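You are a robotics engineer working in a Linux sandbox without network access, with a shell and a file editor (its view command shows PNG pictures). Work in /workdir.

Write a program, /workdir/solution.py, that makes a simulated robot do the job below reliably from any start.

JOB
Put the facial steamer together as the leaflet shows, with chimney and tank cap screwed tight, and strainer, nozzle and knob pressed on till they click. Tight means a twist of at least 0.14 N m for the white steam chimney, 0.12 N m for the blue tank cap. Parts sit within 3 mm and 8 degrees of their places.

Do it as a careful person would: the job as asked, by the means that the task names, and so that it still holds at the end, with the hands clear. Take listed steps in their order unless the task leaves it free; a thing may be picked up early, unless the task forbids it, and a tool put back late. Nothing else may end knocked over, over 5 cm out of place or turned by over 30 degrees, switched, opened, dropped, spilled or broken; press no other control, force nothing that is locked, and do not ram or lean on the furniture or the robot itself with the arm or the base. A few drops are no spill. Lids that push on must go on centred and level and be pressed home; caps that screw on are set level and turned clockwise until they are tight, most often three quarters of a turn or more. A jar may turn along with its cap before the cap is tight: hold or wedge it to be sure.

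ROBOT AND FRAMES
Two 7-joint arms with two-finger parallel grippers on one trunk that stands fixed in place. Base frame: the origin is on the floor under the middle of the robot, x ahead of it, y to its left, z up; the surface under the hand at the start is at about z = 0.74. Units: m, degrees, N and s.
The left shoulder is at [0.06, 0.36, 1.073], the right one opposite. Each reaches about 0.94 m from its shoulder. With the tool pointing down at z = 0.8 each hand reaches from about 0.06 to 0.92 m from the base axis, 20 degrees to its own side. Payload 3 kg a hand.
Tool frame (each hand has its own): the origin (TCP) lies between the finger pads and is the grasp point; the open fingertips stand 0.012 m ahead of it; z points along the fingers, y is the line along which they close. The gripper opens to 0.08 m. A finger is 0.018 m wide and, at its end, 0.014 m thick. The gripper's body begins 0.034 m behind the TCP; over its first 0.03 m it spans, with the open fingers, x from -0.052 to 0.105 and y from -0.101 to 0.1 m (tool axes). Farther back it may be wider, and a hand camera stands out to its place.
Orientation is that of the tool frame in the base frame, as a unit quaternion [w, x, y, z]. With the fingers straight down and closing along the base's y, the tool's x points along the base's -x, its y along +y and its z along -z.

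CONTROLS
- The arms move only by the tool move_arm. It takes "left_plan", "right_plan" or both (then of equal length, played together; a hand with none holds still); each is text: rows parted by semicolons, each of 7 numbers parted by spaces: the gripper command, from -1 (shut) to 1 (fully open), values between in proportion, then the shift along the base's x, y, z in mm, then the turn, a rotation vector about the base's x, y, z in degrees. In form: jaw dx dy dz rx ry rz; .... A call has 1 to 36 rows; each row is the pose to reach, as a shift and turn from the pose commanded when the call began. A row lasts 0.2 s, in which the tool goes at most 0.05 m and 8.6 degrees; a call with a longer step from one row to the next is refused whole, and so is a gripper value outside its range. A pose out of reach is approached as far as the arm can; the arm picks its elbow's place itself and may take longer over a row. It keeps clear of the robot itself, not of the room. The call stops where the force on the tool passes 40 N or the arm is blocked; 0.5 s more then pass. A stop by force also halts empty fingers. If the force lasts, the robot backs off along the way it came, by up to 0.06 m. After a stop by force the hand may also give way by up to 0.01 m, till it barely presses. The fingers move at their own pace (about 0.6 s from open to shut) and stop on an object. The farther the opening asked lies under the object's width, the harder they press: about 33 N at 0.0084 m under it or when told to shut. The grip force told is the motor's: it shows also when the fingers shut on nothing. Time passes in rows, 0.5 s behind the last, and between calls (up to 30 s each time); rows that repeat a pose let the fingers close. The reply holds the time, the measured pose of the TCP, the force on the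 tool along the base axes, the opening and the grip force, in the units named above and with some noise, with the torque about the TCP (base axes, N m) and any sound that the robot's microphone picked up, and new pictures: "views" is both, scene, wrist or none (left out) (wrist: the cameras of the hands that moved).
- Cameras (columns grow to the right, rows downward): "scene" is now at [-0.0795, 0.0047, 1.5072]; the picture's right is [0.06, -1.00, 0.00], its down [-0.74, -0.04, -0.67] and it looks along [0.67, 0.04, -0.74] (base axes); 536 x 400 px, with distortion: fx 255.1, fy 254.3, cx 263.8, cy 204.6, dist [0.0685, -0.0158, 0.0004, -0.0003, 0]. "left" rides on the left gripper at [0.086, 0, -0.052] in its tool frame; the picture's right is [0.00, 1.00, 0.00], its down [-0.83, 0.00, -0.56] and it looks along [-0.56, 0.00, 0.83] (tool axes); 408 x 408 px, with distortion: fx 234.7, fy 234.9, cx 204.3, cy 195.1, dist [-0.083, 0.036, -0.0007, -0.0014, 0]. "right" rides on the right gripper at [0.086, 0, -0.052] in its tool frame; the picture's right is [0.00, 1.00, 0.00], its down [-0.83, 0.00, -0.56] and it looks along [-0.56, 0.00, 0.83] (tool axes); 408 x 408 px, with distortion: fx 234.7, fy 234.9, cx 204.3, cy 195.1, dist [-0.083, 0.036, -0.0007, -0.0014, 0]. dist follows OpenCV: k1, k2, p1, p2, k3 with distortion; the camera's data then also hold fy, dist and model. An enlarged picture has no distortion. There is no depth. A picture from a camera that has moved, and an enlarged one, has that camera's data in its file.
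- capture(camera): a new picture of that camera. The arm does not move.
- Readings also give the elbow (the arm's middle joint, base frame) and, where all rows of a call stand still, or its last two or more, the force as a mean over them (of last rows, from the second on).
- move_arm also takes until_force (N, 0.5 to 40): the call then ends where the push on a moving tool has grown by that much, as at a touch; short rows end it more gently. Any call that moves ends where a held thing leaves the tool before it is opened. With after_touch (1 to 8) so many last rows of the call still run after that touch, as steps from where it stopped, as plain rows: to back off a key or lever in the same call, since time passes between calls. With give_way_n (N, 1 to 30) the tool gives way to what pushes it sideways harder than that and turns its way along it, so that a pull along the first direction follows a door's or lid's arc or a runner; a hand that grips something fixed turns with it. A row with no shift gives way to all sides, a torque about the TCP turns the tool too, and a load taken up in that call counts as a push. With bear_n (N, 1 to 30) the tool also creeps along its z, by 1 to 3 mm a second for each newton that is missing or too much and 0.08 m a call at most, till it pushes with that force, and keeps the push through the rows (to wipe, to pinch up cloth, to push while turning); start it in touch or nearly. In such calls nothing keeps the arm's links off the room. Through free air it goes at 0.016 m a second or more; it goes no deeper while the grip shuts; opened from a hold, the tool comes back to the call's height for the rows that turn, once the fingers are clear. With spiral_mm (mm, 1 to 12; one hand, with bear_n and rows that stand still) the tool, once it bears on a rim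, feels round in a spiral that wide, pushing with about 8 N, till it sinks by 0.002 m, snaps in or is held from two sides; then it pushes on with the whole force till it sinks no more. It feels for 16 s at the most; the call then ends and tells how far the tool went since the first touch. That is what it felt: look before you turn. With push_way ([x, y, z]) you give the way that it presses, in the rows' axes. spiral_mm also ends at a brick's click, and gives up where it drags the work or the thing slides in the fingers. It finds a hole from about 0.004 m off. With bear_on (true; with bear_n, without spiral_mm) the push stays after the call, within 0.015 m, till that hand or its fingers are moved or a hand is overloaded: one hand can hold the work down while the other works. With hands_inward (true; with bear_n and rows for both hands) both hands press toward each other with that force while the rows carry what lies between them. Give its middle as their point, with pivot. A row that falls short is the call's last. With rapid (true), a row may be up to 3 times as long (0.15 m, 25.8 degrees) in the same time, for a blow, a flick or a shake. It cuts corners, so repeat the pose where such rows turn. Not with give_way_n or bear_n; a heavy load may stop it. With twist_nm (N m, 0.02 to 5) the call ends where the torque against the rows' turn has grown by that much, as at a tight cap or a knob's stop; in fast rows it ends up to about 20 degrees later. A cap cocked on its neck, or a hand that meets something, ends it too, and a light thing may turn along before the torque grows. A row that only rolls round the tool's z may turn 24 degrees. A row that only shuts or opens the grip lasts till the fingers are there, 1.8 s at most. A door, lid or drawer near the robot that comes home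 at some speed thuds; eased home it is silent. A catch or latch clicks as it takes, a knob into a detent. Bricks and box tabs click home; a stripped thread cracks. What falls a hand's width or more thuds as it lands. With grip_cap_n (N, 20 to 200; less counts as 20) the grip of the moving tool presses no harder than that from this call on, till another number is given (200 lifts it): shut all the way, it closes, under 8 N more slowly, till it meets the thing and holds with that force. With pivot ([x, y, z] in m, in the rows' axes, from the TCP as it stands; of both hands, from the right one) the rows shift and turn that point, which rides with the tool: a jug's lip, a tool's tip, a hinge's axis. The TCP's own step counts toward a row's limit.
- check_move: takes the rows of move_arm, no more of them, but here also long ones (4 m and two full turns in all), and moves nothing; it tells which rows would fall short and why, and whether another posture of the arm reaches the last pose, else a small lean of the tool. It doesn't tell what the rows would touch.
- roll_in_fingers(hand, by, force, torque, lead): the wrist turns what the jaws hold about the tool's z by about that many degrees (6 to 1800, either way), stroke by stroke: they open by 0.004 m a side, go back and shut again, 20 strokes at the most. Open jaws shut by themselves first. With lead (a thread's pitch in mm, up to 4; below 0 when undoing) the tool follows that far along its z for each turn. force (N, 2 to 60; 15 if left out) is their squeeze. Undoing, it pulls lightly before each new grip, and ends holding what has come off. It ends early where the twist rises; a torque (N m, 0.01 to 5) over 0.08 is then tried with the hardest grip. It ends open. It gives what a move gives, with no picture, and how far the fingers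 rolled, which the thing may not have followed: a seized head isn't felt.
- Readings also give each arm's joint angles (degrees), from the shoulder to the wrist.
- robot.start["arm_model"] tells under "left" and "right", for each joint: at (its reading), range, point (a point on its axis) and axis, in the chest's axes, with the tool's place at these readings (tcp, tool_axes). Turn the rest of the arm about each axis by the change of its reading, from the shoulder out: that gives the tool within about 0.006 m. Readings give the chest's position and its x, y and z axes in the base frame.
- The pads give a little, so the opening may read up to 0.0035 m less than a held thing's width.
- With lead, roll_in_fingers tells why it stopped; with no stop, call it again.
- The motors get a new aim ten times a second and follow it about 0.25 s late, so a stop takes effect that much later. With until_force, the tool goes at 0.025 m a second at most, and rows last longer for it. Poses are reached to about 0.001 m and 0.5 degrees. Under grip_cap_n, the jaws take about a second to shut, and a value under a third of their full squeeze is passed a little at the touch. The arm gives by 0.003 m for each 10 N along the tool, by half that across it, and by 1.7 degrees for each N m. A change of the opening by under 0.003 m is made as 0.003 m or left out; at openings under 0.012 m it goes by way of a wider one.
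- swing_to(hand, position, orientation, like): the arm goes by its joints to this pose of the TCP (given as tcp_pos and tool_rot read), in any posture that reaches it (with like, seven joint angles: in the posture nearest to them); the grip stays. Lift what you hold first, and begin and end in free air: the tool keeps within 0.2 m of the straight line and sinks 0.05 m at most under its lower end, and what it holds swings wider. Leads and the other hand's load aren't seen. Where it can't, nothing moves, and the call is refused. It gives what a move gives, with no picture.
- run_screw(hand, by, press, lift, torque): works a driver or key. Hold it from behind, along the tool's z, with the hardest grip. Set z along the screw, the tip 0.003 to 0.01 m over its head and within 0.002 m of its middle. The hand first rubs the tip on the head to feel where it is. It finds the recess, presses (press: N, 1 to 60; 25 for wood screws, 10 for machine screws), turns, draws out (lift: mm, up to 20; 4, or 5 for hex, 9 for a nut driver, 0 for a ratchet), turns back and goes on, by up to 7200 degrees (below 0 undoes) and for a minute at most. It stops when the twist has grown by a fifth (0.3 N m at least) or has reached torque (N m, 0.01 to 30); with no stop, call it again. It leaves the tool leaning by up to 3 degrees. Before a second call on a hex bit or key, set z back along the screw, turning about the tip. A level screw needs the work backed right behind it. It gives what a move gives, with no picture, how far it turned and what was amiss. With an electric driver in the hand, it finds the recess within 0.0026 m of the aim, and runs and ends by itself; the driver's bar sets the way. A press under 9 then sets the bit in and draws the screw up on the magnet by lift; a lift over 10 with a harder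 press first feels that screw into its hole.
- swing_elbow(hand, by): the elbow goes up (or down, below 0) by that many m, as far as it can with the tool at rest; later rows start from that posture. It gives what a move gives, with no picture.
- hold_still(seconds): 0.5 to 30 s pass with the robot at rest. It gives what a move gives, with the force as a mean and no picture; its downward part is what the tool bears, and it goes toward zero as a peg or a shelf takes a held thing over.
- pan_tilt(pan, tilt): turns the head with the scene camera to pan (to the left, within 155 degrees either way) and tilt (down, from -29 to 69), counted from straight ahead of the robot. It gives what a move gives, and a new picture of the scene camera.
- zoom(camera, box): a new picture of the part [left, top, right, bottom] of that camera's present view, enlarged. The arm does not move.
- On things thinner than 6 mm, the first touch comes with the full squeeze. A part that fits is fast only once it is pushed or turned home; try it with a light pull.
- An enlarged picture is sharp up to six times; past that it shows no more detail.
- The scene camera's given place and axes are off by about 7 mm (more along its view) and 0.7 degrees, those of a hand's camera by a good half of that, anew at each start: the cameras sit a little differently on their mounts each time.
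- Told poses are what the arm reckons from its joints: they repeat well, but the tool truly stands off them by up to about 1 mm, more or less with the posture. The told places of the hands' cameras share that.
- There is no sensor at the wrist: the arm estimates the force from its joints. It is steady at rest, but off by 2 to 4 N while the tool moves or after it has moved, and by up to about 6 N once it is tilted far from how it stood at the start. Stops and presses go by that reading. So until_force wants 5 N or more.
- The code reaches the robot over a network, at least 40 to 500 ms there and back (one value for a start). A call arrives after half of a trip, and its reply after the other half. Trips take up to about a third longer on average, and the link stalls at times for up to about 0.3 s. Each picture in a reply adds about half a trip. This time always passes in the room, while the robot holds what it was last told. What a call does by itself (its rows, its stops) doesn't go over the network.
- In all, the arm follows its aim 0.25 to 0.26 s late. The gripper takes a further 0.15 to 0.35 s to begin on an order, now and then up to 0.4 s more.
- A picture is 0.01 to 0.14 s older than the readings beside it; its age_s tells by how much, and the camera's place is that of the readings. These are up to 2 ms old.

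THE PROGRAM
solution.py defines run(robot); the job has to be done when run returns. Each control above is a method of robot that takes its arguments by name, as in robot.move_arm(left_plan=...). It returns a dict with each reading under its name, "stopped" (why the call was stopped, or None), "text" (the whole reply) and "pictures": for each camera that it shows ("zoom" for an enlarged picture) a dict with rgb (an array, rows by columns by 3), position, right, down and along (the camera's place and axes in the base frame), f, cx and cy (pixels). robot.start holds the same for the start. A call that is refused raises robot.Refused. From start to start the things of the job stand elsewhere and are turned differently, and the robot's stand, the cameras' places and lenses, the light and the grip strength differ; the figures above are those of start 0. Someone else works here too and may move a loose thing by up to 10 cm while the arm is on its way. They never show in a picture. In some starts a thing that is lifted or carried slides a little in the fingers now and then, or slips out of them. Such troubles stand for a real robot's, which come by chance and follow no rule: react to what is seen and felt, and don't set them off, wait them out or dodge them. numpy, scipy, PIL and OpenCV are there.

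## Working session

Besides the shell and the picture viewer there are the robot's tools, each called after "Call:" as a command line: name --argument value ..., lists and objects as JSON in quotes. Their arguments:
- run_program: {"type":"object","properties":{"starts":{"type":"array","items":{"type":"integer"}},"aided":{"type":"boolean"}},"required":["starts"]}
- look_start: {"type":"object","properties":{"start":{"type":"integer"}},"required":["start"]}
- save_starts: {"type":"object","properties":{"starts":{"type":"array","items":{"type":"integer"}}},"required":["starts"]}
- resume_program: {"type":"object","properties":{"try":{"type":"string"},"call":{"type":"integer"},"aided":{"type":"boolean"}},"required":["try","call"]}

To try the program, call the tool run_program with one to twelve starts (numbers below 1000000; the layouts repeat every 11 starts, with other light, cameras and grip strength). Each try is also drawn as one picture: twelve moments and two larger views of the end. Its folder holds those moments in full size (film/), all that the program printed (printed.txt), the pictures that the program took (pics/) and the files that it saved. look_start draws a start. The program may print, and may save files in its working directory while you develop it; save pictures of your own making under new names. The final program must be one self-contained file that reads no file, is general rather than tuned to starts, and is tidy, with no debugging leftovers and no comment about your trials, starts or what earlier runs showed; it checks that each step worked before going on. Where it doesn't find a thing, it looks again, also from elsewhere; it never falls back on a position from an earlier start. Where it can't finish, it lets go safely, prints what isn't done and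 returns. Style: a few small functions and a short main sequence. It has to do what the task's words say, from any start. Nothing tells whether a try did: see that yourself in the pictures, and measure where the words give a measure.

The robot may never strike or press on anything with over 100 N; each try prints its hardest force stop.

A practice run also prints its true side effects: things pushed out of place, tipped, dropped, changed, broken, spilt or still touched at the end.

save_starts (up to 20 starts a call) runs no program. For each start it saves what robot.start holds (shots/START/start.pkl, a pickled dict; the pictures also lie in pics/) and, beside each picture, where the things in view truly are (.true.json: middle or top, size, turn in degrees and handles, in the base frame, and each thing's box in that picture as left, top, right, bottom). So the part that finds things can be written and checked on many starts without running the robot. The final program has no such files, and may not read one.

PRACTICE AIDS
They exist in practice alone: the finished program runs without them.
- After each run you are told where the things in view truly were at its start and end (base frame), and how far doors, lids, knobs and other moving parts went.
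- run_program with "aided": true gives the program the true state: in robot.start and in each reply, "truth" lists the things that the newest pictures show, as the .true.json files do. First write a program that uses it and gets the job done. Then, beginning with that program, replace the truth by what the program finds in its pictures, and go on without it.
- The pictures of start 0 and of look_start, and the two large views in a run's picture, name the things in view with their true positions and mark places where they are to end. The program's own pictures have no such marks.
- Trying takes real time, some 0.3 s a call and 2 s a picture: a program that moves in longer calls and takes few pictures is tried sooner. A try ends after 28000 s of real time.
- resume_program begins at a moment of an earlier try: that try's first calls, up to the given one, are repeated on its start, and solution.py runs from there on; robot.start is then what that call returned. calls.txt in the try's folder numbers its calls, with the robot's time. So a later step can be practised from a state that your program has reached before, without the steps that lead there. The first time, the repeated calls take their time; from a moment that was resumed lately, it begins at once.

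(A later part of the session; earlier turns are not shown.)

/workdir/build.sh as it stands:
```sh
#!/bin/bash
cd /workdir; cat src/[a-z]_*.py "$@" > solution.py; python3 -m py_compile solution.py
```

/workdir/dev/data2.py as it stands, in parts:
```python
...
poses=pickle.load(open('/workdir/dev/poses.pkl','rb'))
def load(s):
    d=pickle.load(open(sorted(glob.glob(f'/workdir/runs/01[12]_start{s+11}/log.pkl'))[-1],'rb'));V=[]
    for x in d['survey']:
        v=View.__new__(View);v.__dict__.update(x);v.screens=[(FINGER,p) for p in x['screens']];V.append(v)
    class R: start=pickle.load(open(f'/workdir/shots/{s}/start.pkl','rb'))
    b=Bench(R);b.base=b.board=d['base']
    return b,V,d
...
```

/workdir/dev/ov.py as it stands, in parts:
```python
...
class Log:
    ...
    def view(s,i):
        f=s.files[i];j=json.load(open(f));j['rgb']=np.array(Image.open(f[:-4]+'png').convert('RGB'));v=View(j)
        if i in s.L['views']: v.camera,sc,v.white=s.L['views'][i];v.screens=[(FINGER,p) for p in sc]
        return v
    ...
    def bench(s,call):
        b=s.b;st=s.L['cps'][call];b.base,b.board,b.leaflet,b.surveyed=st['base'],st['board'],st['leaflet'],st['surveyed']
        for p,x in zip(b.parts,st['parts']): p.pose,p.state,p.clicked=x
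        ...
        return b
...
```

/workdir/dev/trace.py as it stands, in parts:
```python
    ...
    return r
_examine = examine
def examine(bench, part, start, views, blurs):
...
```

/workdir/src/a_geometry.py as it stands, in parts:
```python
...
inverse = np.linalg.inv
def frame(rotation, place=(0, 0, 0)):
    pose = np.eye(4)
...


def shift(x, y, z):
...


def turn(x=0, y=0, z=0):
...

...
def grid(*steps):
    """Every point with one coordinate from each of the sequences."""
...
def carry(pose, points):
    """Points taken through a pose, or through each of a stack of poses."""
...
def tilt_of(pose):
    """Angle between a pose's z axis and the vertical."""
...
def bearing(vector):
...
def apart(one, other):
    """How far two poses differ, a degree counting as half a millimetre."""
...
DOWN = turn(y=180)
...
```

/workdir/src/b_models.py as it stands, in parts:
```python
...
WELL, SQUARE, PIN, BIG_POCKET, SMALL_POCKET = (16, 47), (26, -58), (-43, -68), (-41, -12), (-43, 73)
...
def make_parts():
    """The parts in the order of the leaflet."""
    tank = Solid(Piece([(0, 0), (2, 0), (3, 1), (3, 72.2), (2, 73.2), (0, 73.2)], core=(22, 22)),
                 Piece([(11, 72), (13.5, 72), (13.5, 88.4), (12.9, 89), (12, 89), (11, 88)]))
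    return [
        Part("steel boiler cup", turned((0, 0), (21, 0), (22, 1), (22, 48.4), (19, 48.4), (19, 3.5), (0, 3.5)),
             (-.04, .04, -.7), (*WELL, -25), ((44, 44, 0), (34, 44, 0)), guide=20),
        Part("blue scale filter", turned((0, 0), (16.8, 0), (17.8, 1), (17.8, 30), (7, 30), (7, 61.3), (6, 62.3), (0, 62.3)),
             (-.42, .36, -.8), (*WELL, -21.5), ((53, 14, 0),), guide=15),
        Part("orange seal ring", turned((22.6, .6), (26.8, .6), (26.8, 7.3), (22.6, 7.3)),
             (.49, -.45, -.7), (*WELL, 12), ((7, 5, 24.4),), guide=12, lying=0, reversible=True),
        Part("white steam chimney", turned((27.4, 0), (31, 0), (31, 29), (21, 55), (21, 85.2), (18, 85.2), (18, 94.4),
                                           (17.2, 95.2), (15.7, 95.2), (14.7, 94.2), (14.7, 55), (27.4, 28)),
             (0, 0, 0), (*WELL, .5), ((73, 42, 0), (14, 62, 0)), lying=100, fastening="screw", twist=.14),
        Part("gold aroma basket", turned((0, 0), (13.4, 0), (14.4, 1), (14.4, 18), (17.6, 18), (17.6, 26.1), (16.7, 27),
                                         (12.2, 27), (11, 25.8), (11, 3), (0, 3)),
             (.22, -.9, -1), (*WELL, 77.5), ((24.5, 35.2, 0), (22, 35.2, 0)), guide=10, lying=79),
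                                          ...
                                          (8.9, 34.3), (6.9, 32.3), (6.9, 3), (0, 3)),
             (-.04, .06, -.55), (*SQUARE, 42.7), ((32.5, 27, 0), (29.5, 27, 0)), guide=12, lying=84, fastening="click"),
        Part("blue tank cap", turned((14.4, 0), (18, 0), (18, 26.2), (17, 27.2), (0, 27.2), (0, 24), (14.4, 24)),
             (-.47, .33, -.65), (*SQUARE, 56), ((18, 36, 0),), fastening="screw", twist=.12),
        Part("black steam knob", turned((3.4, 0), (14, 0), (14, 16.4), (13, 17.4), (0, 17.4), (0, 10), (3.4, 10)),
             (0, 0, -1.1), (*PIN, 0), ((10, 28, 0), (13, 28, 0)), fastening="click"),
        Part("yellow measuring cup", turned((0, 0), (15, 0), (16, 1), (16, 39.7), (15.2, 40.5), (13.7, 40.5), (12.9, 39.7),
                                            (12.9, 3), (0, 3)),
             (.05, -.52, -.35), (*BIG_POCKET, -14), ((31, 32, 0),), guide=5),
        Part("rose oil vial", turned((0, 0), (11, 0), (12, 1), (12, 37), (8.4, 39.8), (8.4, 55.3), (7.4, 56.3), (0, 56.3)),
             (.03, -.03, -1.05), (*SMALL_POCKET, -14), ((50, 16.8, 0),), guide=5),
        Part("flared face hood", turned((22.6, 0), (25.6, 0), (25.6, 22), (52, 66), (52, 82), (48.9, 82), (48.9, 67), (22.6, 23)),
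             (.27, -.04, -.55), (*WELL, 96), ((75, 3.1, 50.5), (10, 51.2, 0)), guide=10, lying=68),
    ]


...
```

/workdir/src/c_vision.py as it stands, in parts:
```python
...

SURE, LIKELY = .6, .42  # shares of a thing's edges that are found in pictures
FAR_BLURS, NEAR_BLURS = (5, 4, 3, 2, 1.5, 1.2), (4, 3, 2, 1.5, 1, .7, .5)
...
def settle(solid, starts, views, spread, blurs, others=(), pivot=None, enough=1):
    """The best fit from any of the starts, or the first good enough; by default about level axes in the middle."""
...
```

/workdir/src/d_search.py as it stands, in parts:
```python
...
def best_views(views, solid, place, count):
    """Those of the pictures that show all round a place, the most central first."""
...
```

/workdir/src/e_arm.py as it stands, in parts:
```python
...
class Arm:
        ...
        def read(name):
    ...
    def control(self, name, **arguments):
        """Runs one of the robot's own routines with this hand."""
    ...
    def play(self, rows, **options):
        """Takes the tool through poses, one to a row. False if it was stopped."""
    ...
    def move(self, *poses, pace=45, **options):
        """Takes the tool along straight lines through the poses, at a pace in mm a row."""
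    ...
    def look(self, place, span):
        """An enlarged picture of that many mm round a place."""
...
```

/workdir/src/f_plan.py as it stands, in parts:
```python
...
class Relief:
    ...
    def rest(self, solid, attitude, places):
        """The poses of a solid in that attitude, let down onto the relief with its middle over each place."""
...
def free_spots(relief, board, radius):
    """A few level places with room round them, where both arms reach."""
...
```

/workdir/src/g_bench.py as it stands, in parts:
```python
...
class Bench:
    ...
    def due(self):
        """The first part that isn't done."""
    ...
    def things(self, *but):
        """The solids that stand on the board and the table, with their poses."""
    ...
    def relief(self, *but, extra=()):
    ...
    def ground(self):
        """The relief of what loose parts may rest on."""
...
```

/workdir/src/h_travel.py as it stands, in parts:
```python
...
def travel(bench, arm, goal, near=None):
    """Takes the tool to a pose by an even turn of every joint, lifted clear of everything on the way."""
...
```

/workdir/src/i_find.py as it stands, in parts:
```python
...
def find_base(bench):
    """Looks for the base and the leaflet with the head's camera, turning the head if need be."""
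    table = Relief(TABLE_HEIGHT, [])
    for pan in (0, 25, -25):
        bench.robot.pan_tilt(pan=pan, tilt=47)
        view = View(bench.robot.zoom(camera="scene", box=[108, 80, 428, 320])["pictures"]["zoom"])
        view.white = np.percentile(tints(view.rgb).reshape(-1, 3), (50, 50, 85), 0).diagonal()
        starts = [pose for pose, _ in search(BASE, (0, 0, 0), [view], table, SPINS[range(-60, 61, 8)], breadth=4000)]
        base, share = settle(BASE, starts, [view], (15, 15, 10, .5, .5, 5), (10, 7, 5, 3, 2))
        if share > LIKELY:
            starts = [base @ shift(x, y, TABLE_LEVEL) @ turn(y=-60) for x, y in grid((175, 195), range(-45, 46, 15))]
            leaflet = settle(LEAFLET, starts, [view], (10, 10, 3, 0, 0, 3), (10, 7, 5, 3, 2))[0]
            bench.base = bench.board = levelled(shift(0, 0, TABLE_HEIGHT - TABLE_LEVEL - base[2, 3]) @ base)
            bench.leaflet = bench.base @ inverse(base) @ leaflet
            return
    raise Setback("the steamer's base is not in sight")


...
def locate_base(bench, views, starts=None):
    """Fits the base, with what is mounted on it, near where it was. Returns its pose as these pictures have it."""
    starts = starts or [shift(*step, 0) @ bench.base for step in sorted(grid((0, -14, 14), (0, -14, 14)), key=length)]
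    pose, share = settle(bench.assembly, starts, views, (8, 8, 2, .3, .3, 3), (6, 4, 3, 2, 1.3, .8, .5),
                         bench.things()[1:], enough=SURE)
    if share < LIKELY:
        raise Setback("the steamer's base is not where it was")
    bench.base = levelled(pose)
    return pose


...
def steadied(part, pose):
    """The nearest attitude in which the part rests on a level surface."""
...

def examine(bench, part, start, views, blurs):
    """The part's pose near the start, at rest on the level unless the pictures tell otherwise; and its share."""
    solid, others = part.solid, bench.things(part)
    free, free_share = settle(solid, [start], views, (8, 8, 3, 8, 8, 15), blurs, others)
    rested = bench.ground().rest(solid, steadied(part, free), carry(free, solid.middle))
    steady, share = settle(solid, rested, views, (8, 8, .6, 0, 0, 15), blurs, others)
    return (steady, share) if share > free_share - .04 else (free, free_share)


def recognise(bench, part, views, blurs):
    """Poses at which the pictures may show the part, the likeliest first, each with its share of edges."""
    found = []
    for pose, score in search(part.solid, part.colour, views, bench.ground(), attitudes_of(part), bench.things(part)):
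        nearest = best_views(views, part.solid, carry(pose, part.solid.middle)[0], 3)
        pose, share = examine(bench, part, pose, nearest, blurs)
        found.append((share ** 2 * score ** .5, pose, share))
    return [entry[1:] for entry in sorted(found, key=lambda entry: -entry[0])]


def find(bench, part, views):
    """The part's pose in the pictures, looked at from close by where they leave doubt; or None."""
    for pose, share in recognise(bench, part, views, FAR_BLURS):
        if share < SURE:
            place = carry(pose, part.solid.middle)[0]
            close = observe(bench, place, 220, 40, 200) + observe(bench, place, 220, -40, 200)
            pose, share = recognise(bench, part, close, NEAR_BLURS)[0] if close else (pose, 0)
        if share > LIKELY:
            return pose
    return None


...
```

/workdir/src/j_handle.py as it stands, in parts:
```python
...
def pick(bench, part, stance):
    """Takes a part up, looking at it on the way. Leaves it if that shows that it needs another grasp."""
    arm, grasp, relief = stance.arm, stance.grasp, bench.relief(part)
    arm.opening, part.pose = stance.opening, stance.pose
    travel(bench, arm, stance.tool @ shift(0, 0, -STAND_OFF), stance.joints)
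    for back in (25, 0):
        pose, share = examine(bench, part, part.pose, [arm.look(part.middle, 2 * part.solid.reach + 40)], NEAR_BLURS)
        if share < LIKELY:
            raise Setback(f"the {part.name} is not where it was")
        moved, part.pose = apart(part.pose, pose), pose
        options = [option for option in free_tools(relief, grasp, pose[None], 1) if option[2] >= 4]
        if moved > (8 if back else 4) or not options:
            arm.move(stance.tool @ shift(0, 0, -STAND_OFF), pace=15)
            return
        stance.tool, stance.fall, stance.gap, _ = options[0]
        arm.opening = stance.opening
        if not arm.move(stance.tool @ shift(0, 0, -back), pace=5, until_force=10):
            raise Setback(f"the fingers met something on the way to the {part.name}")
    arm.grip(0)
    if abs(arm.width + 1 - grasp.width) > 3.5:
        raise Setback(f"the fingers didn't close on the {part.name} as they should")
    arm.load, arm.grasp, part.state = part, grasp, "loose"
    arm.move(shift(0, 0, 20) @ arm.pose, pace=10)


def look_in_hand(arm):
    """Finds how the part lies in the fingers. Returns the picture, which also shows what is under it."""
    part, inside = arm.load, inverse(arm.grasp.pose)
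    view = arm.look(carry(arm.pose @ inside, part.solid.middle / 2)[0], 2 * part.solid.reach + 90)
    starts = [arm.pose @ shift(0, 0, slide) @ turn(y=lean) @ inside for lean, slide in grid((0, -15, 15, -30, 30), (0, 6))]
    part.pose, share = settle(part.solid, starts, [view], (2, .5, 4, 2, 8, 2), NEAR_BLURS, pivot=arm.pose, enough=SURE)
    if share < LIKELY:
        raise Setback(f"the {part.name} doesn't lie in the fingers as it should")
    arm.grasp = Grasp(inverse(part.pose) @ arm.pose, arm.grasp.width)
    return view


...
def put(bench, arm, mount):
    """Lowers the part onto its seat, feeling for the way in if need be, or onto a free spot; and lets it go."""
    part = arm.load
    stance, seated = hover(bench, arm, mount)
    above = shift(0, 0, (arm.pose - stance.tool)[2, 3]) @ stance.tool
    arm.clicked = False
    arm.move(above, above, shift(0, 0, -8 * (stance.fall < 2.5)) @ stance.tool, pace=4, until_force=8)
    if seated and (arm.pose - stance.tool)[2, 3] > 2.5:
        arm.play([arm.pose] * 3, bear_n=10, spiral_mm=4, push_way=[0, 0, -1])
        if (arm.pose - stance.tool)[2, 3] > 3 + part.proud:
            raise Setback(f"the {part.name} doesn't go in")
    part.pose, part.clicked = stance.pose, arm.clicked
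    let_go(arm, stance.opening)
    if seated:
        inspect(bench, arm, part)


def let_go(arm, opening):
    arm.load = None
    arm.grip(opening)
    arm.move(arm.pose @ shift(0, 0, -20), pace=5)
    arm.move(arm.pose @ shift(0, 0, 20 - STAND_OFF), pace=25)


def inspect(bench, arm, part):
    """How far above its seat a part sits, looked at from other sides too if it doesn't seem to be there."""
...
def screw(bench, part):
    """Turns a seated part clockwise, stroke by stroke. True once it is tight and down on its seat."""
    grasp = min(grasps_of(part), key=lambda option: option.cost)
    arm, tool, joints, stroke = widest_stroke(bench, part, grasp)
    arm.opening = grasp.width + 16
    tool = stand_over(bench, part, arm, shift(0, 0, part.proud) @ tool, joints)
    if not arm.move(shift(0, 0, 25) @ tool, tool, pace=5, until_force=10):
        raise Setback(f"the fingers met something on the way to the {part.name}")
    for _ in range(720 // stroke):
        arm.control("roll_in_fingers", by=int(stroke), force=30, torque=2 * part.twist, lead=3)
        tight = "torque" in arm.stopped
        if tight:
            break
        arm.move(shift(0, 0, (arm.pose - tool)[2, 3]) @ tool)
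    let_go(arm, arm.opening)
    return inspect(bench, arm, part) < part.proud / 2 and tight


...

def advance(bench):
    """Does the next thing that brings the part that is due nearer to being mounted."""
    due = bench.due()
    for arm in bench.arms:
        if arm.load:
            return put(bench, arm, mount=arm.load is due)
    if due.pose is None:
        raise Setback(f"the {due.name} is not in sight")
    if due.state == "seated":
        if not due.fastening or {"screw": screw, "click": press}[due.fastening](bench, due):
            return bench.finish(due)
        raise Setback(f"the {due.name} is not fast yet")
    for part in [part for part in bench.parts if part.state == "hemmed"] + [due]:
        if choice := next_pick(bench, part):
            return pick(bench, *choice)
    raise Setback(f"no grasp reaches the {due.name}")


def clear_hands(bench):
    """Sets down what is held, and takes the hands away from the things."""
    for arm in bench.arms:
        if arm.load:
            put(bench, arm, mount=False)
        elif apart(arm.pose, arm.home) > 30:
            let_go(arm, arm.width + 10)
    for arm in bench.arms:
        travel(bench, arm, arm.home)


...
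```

```bash
cd /workdir/dev; cat data2.py tp.py common.py | head -150
```

```text
from common import *
poses=pickle.load(open('/workdir/dev/poses.pkl','rb'))
def load(s):
    d=pickle.load(open(sorted(glob.glob(f'/workdir/runs/01[12]_start{s+11}/log.pkl'))[-1],'rb'));V=[]
    for x in d['survey']:
        v=View.__new__(View);v.__dict__.update(x);v.screens=[(FINGER,p) for p in x['screens']];V.append(v)
    class R: start=pickle.load(open(f'/workdir/shots/{s}/start.pkl','rb'))
    b=Bench(R);b.base=b.board=d['base']
    return b,V,d
import json
def pics_of(run):
    out=[]
    for f in sorted(glob.glob(f'/workdir/runs/{run}/pics/*_zoom.json')):
        j=json.load(open(f));j['rgb']=np.array(Image.open(f[:-4]+'png').convert('RGB'));out.append(j)
    return out
from common import *
poses=pickle.load(open('poses.pkl','rb'));cal=pickle.load(open('cal.pkl','rb'))
LEAF=[(182,32,-1.8),(197,36,-1.2),(188,-20,.2),(193,-10,-.8),(177,0,0),(192,0,1),(185,-18,-2.8),(177,0,0),(177,1,0),(195,20,0),(194,14,-1.1)]
class R: pass
def bench_of(s):
    r=R();r.start=pickle.load(open(f'/workdir/shots/{s}/start.pkl','rb'))
    b=Bench(r);b.base=b.board=cal[s]['baseleft']@shift(0,0,0);b.leaflet=b.base@shift(*LEAF[s][:2],-53)@turn(z=LEAF[s][2])@turn(y=-60)
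    for a in b.arms: a.joints=a.chain.postures(a.home[None])[0][0]
    g=b.ground()
    for p in b.parts:
        p.pose=poses[s][p.name]
        if s==6 and 'basket' in p.name: p.pose=g.rest(p.solid,np.eye(4),p.middle[None])[0]
    return b
def lean(g): return np.degrees(np.arctan2(-g.pose[0,2],-g.pose[2,2]))
def desc(st): return 't%d g%d c%.1f'%(round(180-tilt_of(st.tool)),st.gap,st.cost)
def simulate(b,verbose=False):
    row=[]
    for p in b.parts:
        if p.state!='done' and hemmed_in(b,p): p.state='hemmed'
    row.append('hemmed '+' '.join(SHORT[p.name] for p in b.parts if p.state=='hemmed'));fails=0;n=0
    while due:=b.due():
        choice=None;n+=1
        for p in [p for p in b.parts if p.state=='hemmed']+[due]:
            if choice:=next_pick(b,p): break
        if not choice or n>6: row.append('NONE '+SHORT[due.name]);b.finish(due);fails+=1;n=0;continue
        p,a=choice;p.state='loose';arm=a.arm
        _,c,seated=best_route(b,p,{(arm,a.grasp):Stance(arm,a.grasp,arm.pose,0,0,0,arm.joints)},p is due)
        txt='%s %s l%d/%d %s>%s%s'%(SHORT[p.name],arm.side[0],round(lean(a.grasp)),a.grasp.pose[2,3],desc(a),desc(c),' f%.0f'%c.fall if seated else ' spot%s/%d'%(c.pose[:2,3].round(),tilt_of(c.pose)))
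        if verbose or not seated or a.cost+c.cost>6: row.append(txt)
        p.pose=c.pose
        if seated:
            if p.fastening=='screw':
                w=widest_stroke(b,p,min(grasps_of(p),key=lambda g:g.cost))
                if verbose or w[3]<90: row.append('stroke %s %d'%(w[0].side,w[3]))
            b.finish(p);n=0
    return row,fails
if __name__=='__main__':
  for s in map(int,sys.argv[1:]):
    b=bench_of(s);t0=time.time()
    if s==0: print({SHORT[p.name]:len(grasps_of(p)) for p in b.parts})
    row,_=simulate(b,s==0)
    print(s,'%.0fs'%(time.time()-t0),'\n    '.join(row),flush=True)
import os
os.environ['OPENBLAS_NUM_THREADS']='1'
import pickle,sys,time,glob
from PIL import Image,ImageDraw
for _f in sorted(glob.glob('/workdir/src/[a-z]_*.py')): exec(compile(open(_f).read(),_f,'exec'))
from shapes0 import FULL,SHORT
np.set_printoptions(suppress=True,linewidth=200,precision=2)
def overlay(view,items,size=408,others=()):
    k=size/view.rgb.shape[0]
    im=Image.fromarray(view.rgb).resize((int(view.rgb.shape[1]*k),size),Image.BICUBIC);d=ImageDraw.Draw(im)
    for solid,pose in items:
        P,n,w=view.edges(solid,pose,others)
        for (u,v),a in zip((view.pixels(P,pose)+.5)*k-.5,w): d.rectangle((round(u),round(v),round(u)+(size>500),round(v)+(size>500)),fill=(255,0,0) if a>.5 else (0,255,255))
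    return im
def sheet(ims,cols,name='/workdir/pics/m.png'):
    w=max(i.width for i in ims);h=max(i.height for i in ims)
    W=Image.new('RGB',(w*cols,h*((len(ims)+cols-1)//cols)))
    for i,im in enumerate(ims): W.paste(im,((i%cols)*w,(i//cols)*h))
    W.save(name)
```

```bash
cd /workdir; python3 -c "
import json,pickle,numpy as np
j=json.load(open('shots/0/pics/000_scene.true.json'));print([k for k in j]);
for t in j['things'][14:]: print(t)
for k in j:
    if k not in('things','time_s'): print(k,j[k])
P=pickle.load(open('dev/poses.pkl','rb'))
for s in range(11): print(s,[(n.split()[-1],round(np.degrees(np.arccos(np.clip(p[2,2],-1,1))))) for n,p in P[s].items() if p[2,2]<.999])
"
```

```text
['time_s', 'things']
{'name': 'steamer base', 'centre': [0.637, 0.01, 0.776], 'size': [0.209, 0.14, 0.057], 'yaw': -90.0, 'tilt': 0, 'foot_top_z': [0.748, 0.805], 'box': [245, 181, 300, 215]}
{'name': 'steamer board', 'centre': [0.647, 0.01, 0.761], 'size': [0.78, 0.31, 0.042], 'yaw': -90.0, 'tilt': 0, 'foot_top_z': [0.74, 0.782], 'box': [167, 172, 380, 236]}
0 [('basket', 79), ('strainer', 83), ('knob', 27), ('cup', 19)]
1 [('filter', 14), ('ring', 14), ('chimney', 100), ('stone', 90), ('strainer', 80)]
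2 [('chimney', 92), ('strainer', 82), ('hood', 69)]
3 [('chimney', 100), ('strainer', 84), ('cap', 20)]
4 [('ring', 11), ('chimney', 100), ('cup', 87)]
5 [('chimney', 100), ('strainer', 82)]
6 [('chimney', 108), ('basket', 12), ('nozzle', 10), ('strainer', 83), ('knob', 25), ('cup', 17), ('hood', 10)]
7 [('cup', 19), ('chimney', 101), ('strainer', 82), ('cap', 16)]
8 [('filter', 90), ('ring', 12), ('chimney', 100), ('strainer', 83)]
9 [('cup', 19), ('chimney', 100), ('tank', 12), ('strainer', 83), ('knob', 33)]
10 [('basket', 79), ('strainer', 83), ('cup', 19), ('hood', 68)]
```

View /workdir/start0/pics/000_scene.png

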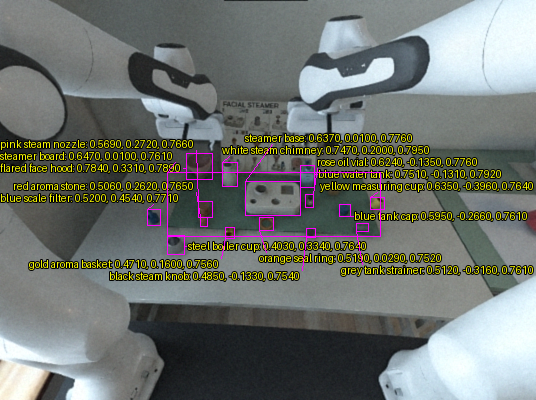

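```bash
cd /workdir && cp -r src old/src_0905 && python3 - <<'EOF'
import re
def sub(f,a,b):
    s=open(f).read(); assert s.count(a)==1,(f,a,s.count(a)); open(f,'w').write(s.replace(a,b))
m='src/b_models.py'
sub(m,'(*BIG_POCKET, -14), ((31, 32, 0),)','(*BIG_POCKET, -12.3), ((31, 32, 0), (9, 32, 0))')
sub(m,'((44, 44, 0), (34, 44, 0))','((44, 44, 0), (34, 44, 0), (10, 44, 0))')
sub(m,'((53, 14, 0),)','((53, 14, 0), (12, 35.6, 0))')
i='src/i_find.py'
sub(i,'''    starts = starts or [shift(*step, 0) @ bench.base for step in sorted(grid((0, -14, 14), (0, -14, 14)), key=length)]
''','''    steps = sorted(grid((0, -14, 14), (0, -14, 14), (0, -10, 10)), key=length)
    starts = starts or [bench.base @ shift(x, y, 0) @ turn(z=angle) for x, y, angle in steps]
''')
sub(i,'''        found.append((share ** 2 * score ** .5, pose, share))
''','''        found.append((share ** 2 * score ** .5, pose, share))
''')
sub(i,'''def examine(bench, part, start, views, blurs):
    """The part's pose near the start, at rest on the level unless the pictures tell otherwise; and its share."""
    solid, others = part.solid, bench.things(part)
    free, free_share = settle(solid, [start], views, (8, 8, 3, 8, 8, 15), blurs, others)
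    rested = bench.ground().rest(solid, steadied(part, free), carry(free, solid.middle))
    steady, share = settle(solid, rested, views, (8, 8, .6, 0, 0, 15), blurs, others)
    return (steady, share) if share > free_share - .04 else (free, free_share)
''','''def examine(bench, part, start, views, blurs):
    """The part's pose near the start, at rest on the level unless the pictures tell otherwise; and its share."""
    solid, others = part.solid, bench.things(part)
    free, free_share = settle(solid, [start], views, (8, 8, 3, 8, 8, 15), blurs, others)
    rested = bench.ground().rest(solid, steadied(part, free), carry(free, solid.middle))
    steady, share = settle(solid, rested, views, (8, 8, .6, 0, 0, 15), blurs, others)
    return (steady, share) if share > free_share - .04 else (free, free_share)


def either_end(bench, part, start, views, blurs):
    """The like, for a part that may also be the other way up; it is taken for upright where that is in doubt."""
    def evidence(found):
        pose, share = found
        edges = sum(view.edges(part.solid, pose, bench.things(part))[2].sum() for view in views)
        return edges * (share - .25) * (.85 if tilt_of(pose) > 135 else 1)
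    found = examine(bench, part, start, views, blurs)
    flipped = found[0] @ shift(*2 * part.solid.middle) @ DOWN
    return found if part.reversible else max(found, examine(bench, part, flipped, views, blurs), key=evidence)
''')
sub(i,'''        if share > LIKELY:
            return pose
    return None
''','''        if share > LIKELY:
            nearest = best_views(close or views, part.solid, carry(pose, part.solid.middle)[0], 3)
            return either_end(bench, part, pose, nearest, FAR_BLURS)[0]
    return None
''')
sub(i,'''    for pose, share in recognise(bench, part, views, FAR_BLURS):
        if share < SURE:
''','''    for pose, share in recognise(bench, part, views, FAR_BLURS):
        close = []
        if share < SURE:
''')
j='src/j_handle.py'
sub(j,'''    part.pose, share = settle(part.solid, starts, [view], (2, .5, 4, 2, 8, 2), NEAR_BLURS, pivot=arm.pose, enough=SURE)
    if share < LIKELY:
''','''    part.pose, share = settle(part.solid, starts[:1], [view], (1, .5, 1, .2, 1, .2), NEAR_BLURS[3:], pivot=arm.pose)
    if share < CLEAR:
        slid = settle(part.solid, starts, [view], (2, .5, 4, .2, 8, .2), NEAR_BLURS[1:], pivot=arm.pose, enough=CLEAR)
        part.pose, share = slid if slid[1] > share + .03 else (part.pose, share)
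    if share < LIKELY:
''')
sub('src/c_vision.py','SURE, LIKELY = .6, .42','CLEAR, SURE, LIKELY = .75, .6, .42')
sub(j,'''    if seated and (arm.pose - stance.tool)[2, 3] > 2.5:
        arm.play([arm.pose] * 3, bear_n=10, spiral_mm=4, push_way=[0, 0, -1])
        if (arm.pose - stance.tool)[2, 3] > 3 + part.proud:
''','''    if seated and (arm.pose - stance.tool)[2, 3] > 2.5 and not arm.clicked:
        arm.play([arm.pose] * 3, bear_n=10, spiral_mm=4, push_way=[0, 0, -1])
        if (arm.pose - stance.tool)[2, 3] > 3 + part.proud and not arm.clicked:
''')
sub(j,'''    for _ in range(720 // stroke):
        arm.control("roll_in_fingers", by=int(stroke), force=30, torque=2 * part.twist, lead=3)
        tight = "torque" in arm.stopped
        if tight:
            break
        arm.move(shift(0, 0, (arm.pose - tool)[2, 3]) @ tool)
    let_go(arm, arm.opening)
    return inspect(bench, arm, part) < part.proud / 2 and tight
''','''
    def resists(angle, twist):
        arm.move(shift(0, 0, (arm.pose - tool)[2, 3]) @ tool)
        arm.control("roll_in_fingers", by=int(angle), force=30, torque=twist, lead=3)
        return "torque" in arm.stopped

    def base_turned():
        before = bench.base
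        return abs(bearing((inverse(before) @ locate_base(bench, [arm.look(part.middle, 300)]))[:, 0])) > 3

    run_down = any(resists(stroke, 1.2 * part.twist) for _ in range(720 // stroke))
    tight = run_down and any(resists(10, 2 * part.twist) or base_turned() for _ in range(4))
    let_go(arm, arm.opening)
    return inspect(bench, arm, part) < part.proud / 2 and tight
''')
sub(j,'''def clear_hands(bench):
    """Sets down what is held, and takes the hands away from the things."""
    for arm in bench.arms:
        if arm.load:
            put(bench, arm, mount=False)
        elif apart(arm.pose, arm.home) > 30:
''','''def clear_hands(bench):
    """Sets down what is held, and takes the hands away from the things."""
    for arm in bench.arms:
        if arm.load:
            set_down(bench, arm)
        elif apart(arm.pose, arm.home) > 30:
''')
sub(j,'''def let_go(arm, opening):''','''def set_down(bench, arm):
    """Puts what is held on a free spot; just as it hangs, if there is no better way."""
    try:
        put(bench, arm, mount=False)
    except Setback:
        if arm.load:
            spot = next(free_spots(bench.relief(arm.load), bench.board, 60))
            travel(bench, arm, frame(arm.pose[:3, :3], spot + (0, 0, 140)))
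            arm.move(frame(arm.pose[:3, :3], spot), pace=5, until_force=8)
            let_go(arm, arm.width + 10)


def let_go(arm, opening):''')
sub(j,'''            advance(bench)
        except (Setback, robot.Refused) as trouble:
            print("Setback:", trouble)
            setbacks, in_doubt = setbacks + 1, True
        if not bench.due() or setbacks > 12:
            break
    clear_hands(bench)
''','''            advance(bench)
        except (Setback, robot.Refused) as trouble:
            print("Setback:", trouble)
            setbacks, in_doubt = setbacks + 1, True
        if not bench.due() or setbacks > 8:
            break
    try:
        clear_hands(bench)
    except (Setback, robot.Refused) as trouble:
        print("The hands may not be clear:", trouble)
''')
EOF
cat > dev/t1.py <<'EOF'
from ov import *
G=Log('013_start22')
for k,f in enumerate(G.fits):
    if f['by']=='look_in_hand' and k!=362:
        v=G.view(f['views'][0]);s=G.solid(f['name']);st=f['starts'][0]
        tool=v.screens[0][1]; tool=frame((tool@turn(x=90))[:3,:3],(v.screens[0][1][:3,3]+v.screens[1][1][:3,3])/2)
        out=[]
        for sp,bl in (((1,.5,1,.2,1,.2),NEAR_BLURS[3:]),((2,.5,4,.2,8,.2),NEAR_BLURS[1:])):
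            p,sh=settle(s,[st],[v],sp,bl,pivot=tool);d=inverse(tool)@p@inverse(st)@tool
            out.append('%.2f %s %s'%(sh,d[:3,3].round(1),Rotation.from_matrix(d[:3,:3]).as_rotvec(degrees=True).round(1)))
        print(k,f['name'],'%.2f'%f['share'],*out,sep=' | ')
# either_end check
for call,pics in ((50,range(3,18)),):
    b=G.bench(call);V=[G.view(i) for i in pics]
    for p in b.parts:
        p.pose=poses[0][p.name]
    for p in b.parts:
        if p.reversible: continue
        near=best_views(V,p.solid,p.middle,3);r=[]
        for st in (p.pose,p.pose@shift(*2*p.solid.middle)@DOWN):
            pose,sh=examine(b,p,st,near,FAR_BLURS);e=sum(v.edges(p.solid,pose,b.things(p))[2].sum() for v in near);r.append('t%.0f %.2f n%.0f ev%.0f'%(tilt_of(pose),sh,e,e*(sh-.25)))
        print(p.name,*r,sep=' | ')
EOF
cd dev && python3 t1.py
```

```text
352 | boiler | 0.82 | 0.82 [ 0.8 -0.1  0.3] [-0.   0.2  0. ] | 0.82 [ 0.8 -0.1  0.3] [-0.   0.2  0. ]
360 | filter | 0.59 | 0.88 [ 0.3 -0.1 -0.3] [-0.1  0.1  0. ] | 0.88 [ 0.3 -0.1 -0.3] [-0.1  0.1  0. ]
370 | ring | 0.88 | 0.87 [ 0.4  0.2 -0.1] [ 0.1 -0.3  0. ] | 0.87 [ 0.4  0.2 -0.1] [ 0.1 -0.4  0. ]
378 | chimney | 0.85 | 0.85 [ 0.1 -0.1 -0.2] [-0.2 -0.1 -0. ] | 0.85 [ 0.1 -0.1 -0.2] [-0.2 -0.1 -0. ]
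430 | basket | 0.78 | 0.82 [ 1.3 -0.1 -0.1] [ 0.  -0.1 -0. ] | 0.82 [ 1.4 -0.1 -0.2] [ 0.  -0.1 -0. ]
438 | stone | 0.90 | 0.90 [-0.7 -0.  -0.6] [-0.1  0.1  0. ] | 0.89 [-0.7 -0.  -0.7] [-0.1  0.3  0. ]
446 | nozzle | 0.81 | 0.81 [-0.3 -0.3  0.1] [ 0.1 -0.1  0. ] | 0.81 [-0.3 -0.3  0.1] [ 0.1 -0.2  0. ]
455 | tank | 0.65 | 0.66 [-0.3 -0.1  0.8] [ 0.1 -0.1  0. ] | 0.66 [-0.3 -0.1  0.8] [ 0.1 -0.1  0. ]
463 | strainer | 0.83 | 0.83 [-0.   0.1 -0.2] [-0.  0.  0.] | 0.83 [-0.   0.1 -0.2] [-0.   0.1  0. ]
472 | cap | 0.79 | 0.80 [ 0.4 -0.3 -0.1] [ 0.1 -0.2 -0. ] | 0.80 [ 0.4 -0.3 -0.1] [ 0.1 -0.2 -0. ]
483 | knob | 0.89 | 0.87 [-0.  -0.1  0.3] [-0.1  0.9  0. ] | 0.88 [ 0.1 -0.1  0.1] [-0.1  1.4  0. ]
492 | cup | 0.71 | 0.83 [-0.5 -0.1  0. ] [ 0.1 -0.1 -0. ] | 0.62 [ 1.2 -0.2 -3.2] [ 0.1  1.  -0. ]
500 | vial | 0.72 | 0.72 [-0.8 -0.1  1.3] [ 0.  -0.3 -0. ] | 0.71 [-1.1 -0.1  1.6] [ 0.  -0.2 -0. ]
508 | hood | 0.76 | 0.76 [-0.5  0.5 -0.1] [ 0.3  0.1 -0. ] | 0.76 [-0.5  0.5 -0.1] [ 0.3  0.1 -0. ]
steel boiler cup | t0 0.61 n129 ev47 | t174 0.65 n125 ev50
blue scale filter | t0 0.80 n171 ev95 | t176 0.43 n139 ev26
white steam chimney | t0 0.80 n303 ev167 | t168 0.42 n247 ev42
gold aroma basket | t79 0.78 n211 ev112 | t98 0.59 n175 ev60
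pink steam nozzle | t0 0.76 n195 ev99 | t164 0.55 n190 ev56
blue water tank | t0 0.63 n372 ev142 | t179 0.59 n264 ev89
grey tank strainer | t77 0.53 n145 ev40 | t106 0.50 n152 ev39
blue tank cap | t0 0.66 n125 ev52 | t180 0.53 n137 ev38
black steam knob | t27 0.63 n97 ev37 | t153 0.56 n87 ev27
yellow measuring cup | t23 0.64 n165 ev65 | t161 0.63 n120 ev46
rose oil vial | t0 0.64 n139 ev55 | t178 0.59 n125 ev42
flared face hood | t0 0.72 n409 ev194 | t180 0.21 n361 ev-15
```

```bash
cd /workdir/dev && cat > t1.py <<'EOF'
from ov import *
G=Log(sys.argv[1]);cps=sorted(G.L['cps'])
last=None
for k,f in enumerate(G.fits):
    if f['by']=='examine' and len(f['views'])==1 and f['views']!=last and f['n']>cps[0] and any(0<f['n']-c<8 for c in cps):
        last=f['views'];b=G.bench(max(c for c in cps if c<f['n']));p=G.part[f['name']];near=[G.view(f['views'][0])];r=[]
        for st in (f['pose'],f['pose']@shift(*2*p.solid.middle)@DOWN):
            pose,sh=examine(b,p,st,near,NEAR_BLURS);e=sum(v.edges(p.solid,pose,b.things(p))[2].sum() for v in near);r.append('t%.0f %.2f n%.0f ev%.0f'%(tilt_of(pose),sh,e,e*(sh-.25)))
        print(p.name,*r,sep=' | ')
EOF
python3 t1.py 013_start22
```

```text
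steel boiler cup | t0 0.77 n212 ev110 | t180 0.77 n207 ev107
steel boiler cup | t0 0.81 n210 ev117 | t180 0.78 n208 ev109
blue scale filter | t0 0.86 n179 ev110 | t176 0.34 n151 ev13
blue scale filter | t0 0.87 n189 ev117 | t180 0.25 n179 ev-1
orange seal ring | t0 0.92 n240 ev160 | t180 0.92 n240 ev160
orange seal ring | t0 0.90 n208 ev135 | t180 0.90 n208 ev134
white steam chimney | t0 0.85 n232 ev139 | t167 0.27 n208 ev5
white steam chimney | t0 0.86 n235 ev144 | t170 0.32 n193 ev14
gold aroma basket | t79 0.83 n296 ev171 | t104 0.50 n225 ev55
gold aroma basket | t79 0.78 n262 ev138 | t79 0.46 n220 ev46
red aroma stone | t0 0.91 n134 ev89 | t180 0.91 n134 ev89
red aroma stone | t0 0.91 n146 ev96 | t180 0.91 n146 ev96
pink steam nozzle | t0 0.87 n240 ev148 | t171 0.44 n204 ev39
pink steam nozzle | t0 0.84 n235 ev138 | t173 0.48 n202 ev47
blue water tank | t0 0.75 n312 ev158 | t173 0.47 n206 ev46
blue water tank | t0 0.76 n309 ev158 | t180 0.43 n241 ev44
grey tank strainer | t84 0.79 n237 ev127 | t94 0.46 n209 ev43
grey tank strainer | t84 0.81 n219 ev123 | t97 0.45 n180 ev37
blue tank cap | t0 0.82 n186 ev105 | t180 0.63 n191 ev72
blue tank cap | t0 0.86 n179 ev109 | t180 0.66 n199 ev81
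black steam knob | t27 0.87 n166 ev104 | t152 0.85 n160 ev97
black steam knob | t27 0.84 n162 ev95 | t159 0.69 n159 ev70
yellow measuring cup | t19 0.88 n276 ev174 | t160 0.85 n202 ev122
yellow measuring cup | t19 0.87 n275 ev170 | t160 0.87 n181 ev113
rose oil vial | t0 0.81 n186 ev105 | t180 0.42 n191 ev32
rose oil vial | t0 0.77 n182 ev94 | t147 0.52 n163 ev44
flared face hood | t1 0.85 n280 ev168 | t180 0.16 n249 ev-23
flared face hood | t1 0.80 n224 ev124 | t180 0.17 n233 ev-19
```

```bash
cd /workdir && sed -i 's/pose, share = examine(bench, part, part.pose, \[arm.look(part.middle/pose, share = either_end(bench, part, part.pose, [arm.look(part.middle/' src/j_handle.py && sed -i "s/^_examine = examine/_examine = either_end/; s/^def examine(bench/def either_end(bench/" dev/trace.py && grep -n either_end src/*.py dev/trace.py | cut -c1-120 && ./build.sh dev/trace.py
```

```text
src/i_find.py:80:def either_end(bench, part, start, views, blurs):
src/i_find.py:111:            return either_end(bench, part, pose, nearest, FAR_BLURS)[0]
src/j_handle.py:11:        pose, share = either_end(bench, part, part.pose, [arm.look(part.middle, 2 * part.solid.reach 
dev/trace.py:44:_examine = either_end
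dev/trace.py:45:def either_end(bench, part, start, views, blurs):
```

Call:
run_program --starts '[23,24,25,26]'

```text
start 23: the program ran to its end; ended at 946 s after 367 calls; force stops 0; side effects: none; picture: runs/014_start23/film.png
truly, at the start (base frame, m): steel boiler cup middle [0.6, 0.248, 0.772], turned -163.0 degrees; blue scale filter middle [0.561, 0.422, 0.774], turned -132.0 degrees; orange seal ring middle [0.483, 0.35, 0.75], turned 66.0 degrees; gold aroma basket middle [0.76, 0.054, 0.761], turned 120.0 degrees; red aroma stone middle [0.47, 0.16, 0.75], turned -85.0 degrees; flared face hood middle [0.718, 0.288, 0.789], turned -70.0 degrees; blue water tank middle [0.517, 0.04, 0.792], turned -148.0 degrees; yellow measuring cup middle [0.708, -0.453, 0.76], turned 71.0 degrees; rose oil vial middle [0.504, -0.245, 0.776], turned -46.0 degrees; white steam chimney middle [0.732, 0.163, 0.775], turned -135.0 degrees; pink steam nozzle middle [0.507, 0.253, 0.766], turned 29.0 degrees; grey tank strainer middle [0.628, -0.373, 0.76], turned -102.0 degrees; blue tank cap middle [0.52, -0.094, 0.761], turned -5.0 degrees; black steam knob middle [0.51, -0.365, 0.756], turned 151.0 degrees; steamer base middle [0.637, 0.01, 0.776], turned -90.0 degrees; steamer board middle [0.647, 0.01, 0.761], turned -90.0 degrees
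truly, at the end (base frame, m): steel boiler cup middle [0.654, 0.057, 0.792], turned -164.0 degrees; blue scale filter middle [0.654, 0.058, 0.803], turned 163.0 degrees; orange seal ring middle [0.654, 0.057, 0.809], turned 0.0 degrees; gold aroma basket middle [0.653, 0.057, 0.884], turned 91.0 degrees; red aroma stone middle [0.654, 0.057, 0.891], turned -170.0 degrees; flared face hood middle [0.653, 0.057, 0.93], turned -83.0 degrees; blue water tank middle [0.66, -0.048, 0.817], turned 179.0 degrees; yellow measuring cup middle [0.595, 0.0, 0.801], turned 26.0 degrees; rose oil vial middle [0.596, 0.085, 0.807], turned -17.0 degrees; white steam chimney middle [0.653, 0.057, 0.841], turned -116.0 degrees; pink steam nozzle middle [0.653, 0.057, 0.897], turned -32.0 degrees; blue tank cap middle [0.66, -0.048, 0.862], turned 177.0 degrees; black steam knob middle [0.591, -0.056, 0.802], turned 76.0 degrees
Setback: the fingers met something on the way to the red aroma stone
The steamer is assembled.
367  946s END cpu 166 pics 103

start 24: the program ran to its end; ended at 1545 s after 604 calls; force stops 0; side effects: none; picture: runs/014_start24/film.png
truly, at the start (base frame, m): steel boiler cup middle [0.591, 0.323, 0.772], turned -17.0 degrees; blue scale filter middle [0.502, 0.499, 0.771], turned -95.0 degrees; orange seal ring middle [0.589, 0.494, 0.744], turned 115.0 degrees; gold aroma basket middle [0.354, 0.301, 0.753], turned 20.0 degrees; red aroma stone middle [0.713, 0.495, 0.757], turned -49.0 degrees; flared face hood middle [0.885, 0.426, 0.778], turned 151.0 degrees; blue water tank middle [0.504, -0.063, 0.792], turned 17.0 degrees; yellow measuring cup middle [0.778, -0.152, 0.768], turned -81.0 degrees; rose oil vial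 middle [0.539, -0.295, 0.776], turned -55.0 degrees; white steam chimney middle [0.488, 0.045, 0.77], turned 27.0 degrees; pink steam nozzle middle [0.419, 0.146, 0.758], turned 30.0 degrees; grey tank strainer middle [0.734, -0.32, 0.76], turned -110.0 degrees; blue tank cap middle [0.595, -0.097, 0.761], turned -41.0 degrees; black steam knob middle [0.742, 0.015, 0.756], turned 76.0 degrees; steamer base middle [0.637, 0.06, 0.776], turned -90.0 degrees; steamer board middle [0.647, 0.06, 0.761], turned -90.0 degrees
truly, at the end (base frame, m): steel boiler cup middle [0.653, 0.106, 0.792], turned 37.0 degrees; blue scale filter middle [0.653, 0.105, 0.803], turned -118.0 degrees; orange seal ring middle [0.653, 0.107, 0.809], turned 101.0 degrees; red aroma stone middle [0.654, 0.107, 0.891], turned -108.0 degrees; flared face hood middle [0.885, 0.426, 0.778], turned 151.0 degrees; blue water tank middle [0.663, 0.002, 0.817], turned 88.0 degrees; yellow measuring cup middle [0.766, -0.069, 0.768], turned -85.0 degrees; rose oil vial middle [0.539, -0.295, 0.776], turned -56.0 degrees; white steam chimney middle [0.653, 0.107, 0.841], turned -90.0 degrees; pink steam nozzle middle [0.653, 0.107, 0.897], turned 90.0 degrees; blue tank cap middle [0.663, 0.002, 0.862], turned 107.0 degrees; black steam knob middle [0.742, 0.015, 0.756], turned 76.0 degrees
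Setback: it slipped out of the fingers
Setback: no grasp reaches the black steam knob
Setback: no grasp reaches the black steam knob
Setback: no grasp reaches the black steam knob
Setback: no grasp reaches the black steam knob
Setback: no grasp reaches the black steam knob
Setback: it found no way there; nothing moved
Setback: it found no way there; nothing moved
Setback: it found no way there; nothing moved
Not done: black steam knob, yellow measuring cup, rose oil vial, flared face hood
604 1545s END cpu 404 pics 207

start 25: the program ran to its end; ended at 1038 s after 403 calls; force stops 1, the hardest at 40 N; side effects: none; picture: runs/014_start25/film.png
truly, at the start (base frame, m): steel boiler cup middle [0.749, 0.014, 0.772], turned -4.0 degrees; blue scale filter middle [0.499, 0.124, 0.779], turned 96.0 degrees; orange seal ring middle [0.515, 0.241, 0.752], turned -13.0 degrees; gold aroma basket middle [0.595, 0.274, 0.761], turned -113.0 degrees; red aroma stone middle [0.74, 0.175, 0.765], turned -159.0 degrees; flared face hood middle [0.707, 0.324, 0.789], turned -145.0 degrees; blue water tank middle [0.678, -0.463, 0.784], turned -162.0 degrees; yellow measuring cup middle [0.658, -0.357, 0.768], turned -139.0 degrees; rose oil vial middle [0.781, -0.105, 0.776], turned -100.0 degrees; white steam chimney middle [0.867, 0.249, 0.767], turned 33.0 degrees; pink steam nozzle middle [0.644, 0.14, 0.766], turned 139.0 degrees; grey tank strainer middle [0.777, -0.414, 0.761], turned 56.0 degrees; blue tank cap middle [0.482, -0.238, 0.759], turned -59.0 degrees; black steam knob middle [0.445, 0.011, 0.748], turned -59.0 degrees; steamer base middle [0.637, -0.04, 0.776], turned -90.0 degrees; steamer board middle [0.647, -0.04,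 0.761], turned -90.0 degrees
truly, at the end (base frame, m): steel boiler cup middle [0.654, 0.007, 0.792], turned 42.0 degrees; blue scale filter middle [0.654, 0.007, 0.803], turned 95.0 degrees; orange seal ring middle [0.653, 0.008, 0.809], turned -45.0 degrees; gold aroma basket middle [0.653, 0.008, 0.884], turned -114.0 degrees; red aroma stone middle [0.653, 0.007, 0.891], turned -159.0 degrees; flared face hood middle [0.653, 0.007, 0.93], turned 169.0 degrees; blue water tank middle [0.662, -0.097, 0.817], turned -1.0 degrees; yellow measuring cup middle [0.596, -0.051, 0.801], turned -169.0 degrees; rose oil vial middle [0.594, 0.034, 0.807], turned -129.0 degrees; white steam chimney middle [0.653, 0.008, 0.841], turned -118.0 degrees; pink steam nozzle middle [0.653, 0.008, 0.897], turned 139.0 degrees; blue tank cap middle [0.662, -0.097, 0.862], turned -90.0 degrees; black steam knob middle [0.593, -0.107, 0.802], turned -149.0 degrees
Setback: the steel boiler cup is not where it was
Setback: the steel boiler cup is not where it was
The steamer is assembled.
403 1038s END cpu 220 pics 119

start 26: the program ran to its end; ended at 854 s after 344 calls; force stops 0; side effects: none; picture: runs/014_start26/film.png
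truly, at the start (base frame, m): steel boiler cup middle [0.543, 0.261, 0.772], turned -99.0 degrees; blue scale filter middle [0.556, 0.19, 0.779], turned -50.0 degrees; orange seal ring middle [0.586, 0.416, 0.749], turned 117.0 degrees; gold aroma basket middle [0.632, 0.165, 0.761], turned 115.0 degrees; red aroma stone middle [0.652, 0.311, 0.765], turned -140.0 degrees; flared face hood middle [0.918, 0.327, 0.781], turned -54.0 degrees; blue water tank middle [0.702, -0.162, 0.792], turned 179.0 degrees; yellow measuring cup middle [0.504, 0.02, 0.756], turned 86.0 degrees; rose oil vial middle [0.851, -0.267, 0.776], turned -134.0 degrees; white steam chimney middle [0.748, 0.257, 0.775], turned 123.0 degrees; pink steam nozzle middle [0.686, 0.44, 0.758], turned -109.0 degrees; grey tank strainer middle [0.713, -0.436, 0.757], turned -129.0 degrees; blue tank cap middle [0.451, -0.119, 0.753], turned -148.0 degrees; black steam knob middle [0.635, -0.379, 0.756], turned 63.0 degrees; steamer base middle [0.687, 0.01, 0.776], turned -90.0 degrees; steamer board middle [0.697, 0.01, 0.761], turned -90.0 degrees
truly, at the end (base frame, m): steel boiler cup middle [0.704, 0.056, 0.792], turned -158.0 degrees; blue scale filter middle [0.704, 0.056, 0.803], turned -71.0 degrees; orange seal ring middle [0.704, 0.057, 0.809], turned 82.0 degrees; gold aroma basket middle [0.703, 0.057, 0.884], turned 85.0 degrees; red aroma stone middle [0.703, 0.057, 0.891], turned 175.0 degrees; flared face hood middle [0.703, 0.057, 0.93], turned -53.0 degrees; blue water tank middle [0.713, -0.048, 0.817], turned -91.0 degrees; yellow measuring cup middle [0.646, -0.001, 0.801], turned -169.0 degrees; rose oil vial middle [0.644, 0.085, 0.807], turned -165.0 degrees; white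 steam chimney middle [0.703, 0.057, 0.841], turned -116.0 degrees; pink steam nozzle middle [0.703, 0.057, 0.897], turned -124.0 degrees; blue tank cap middle [0.713, -0.048, 0.862], turned -43.0 degrees; black steam knob middle [0.643, -0.057, 0.802], turned -12.0 degrees
Setback: the blue scale filter is not where it was
The steamer is assembled.
344  854s END cpu 230 pics 99
```

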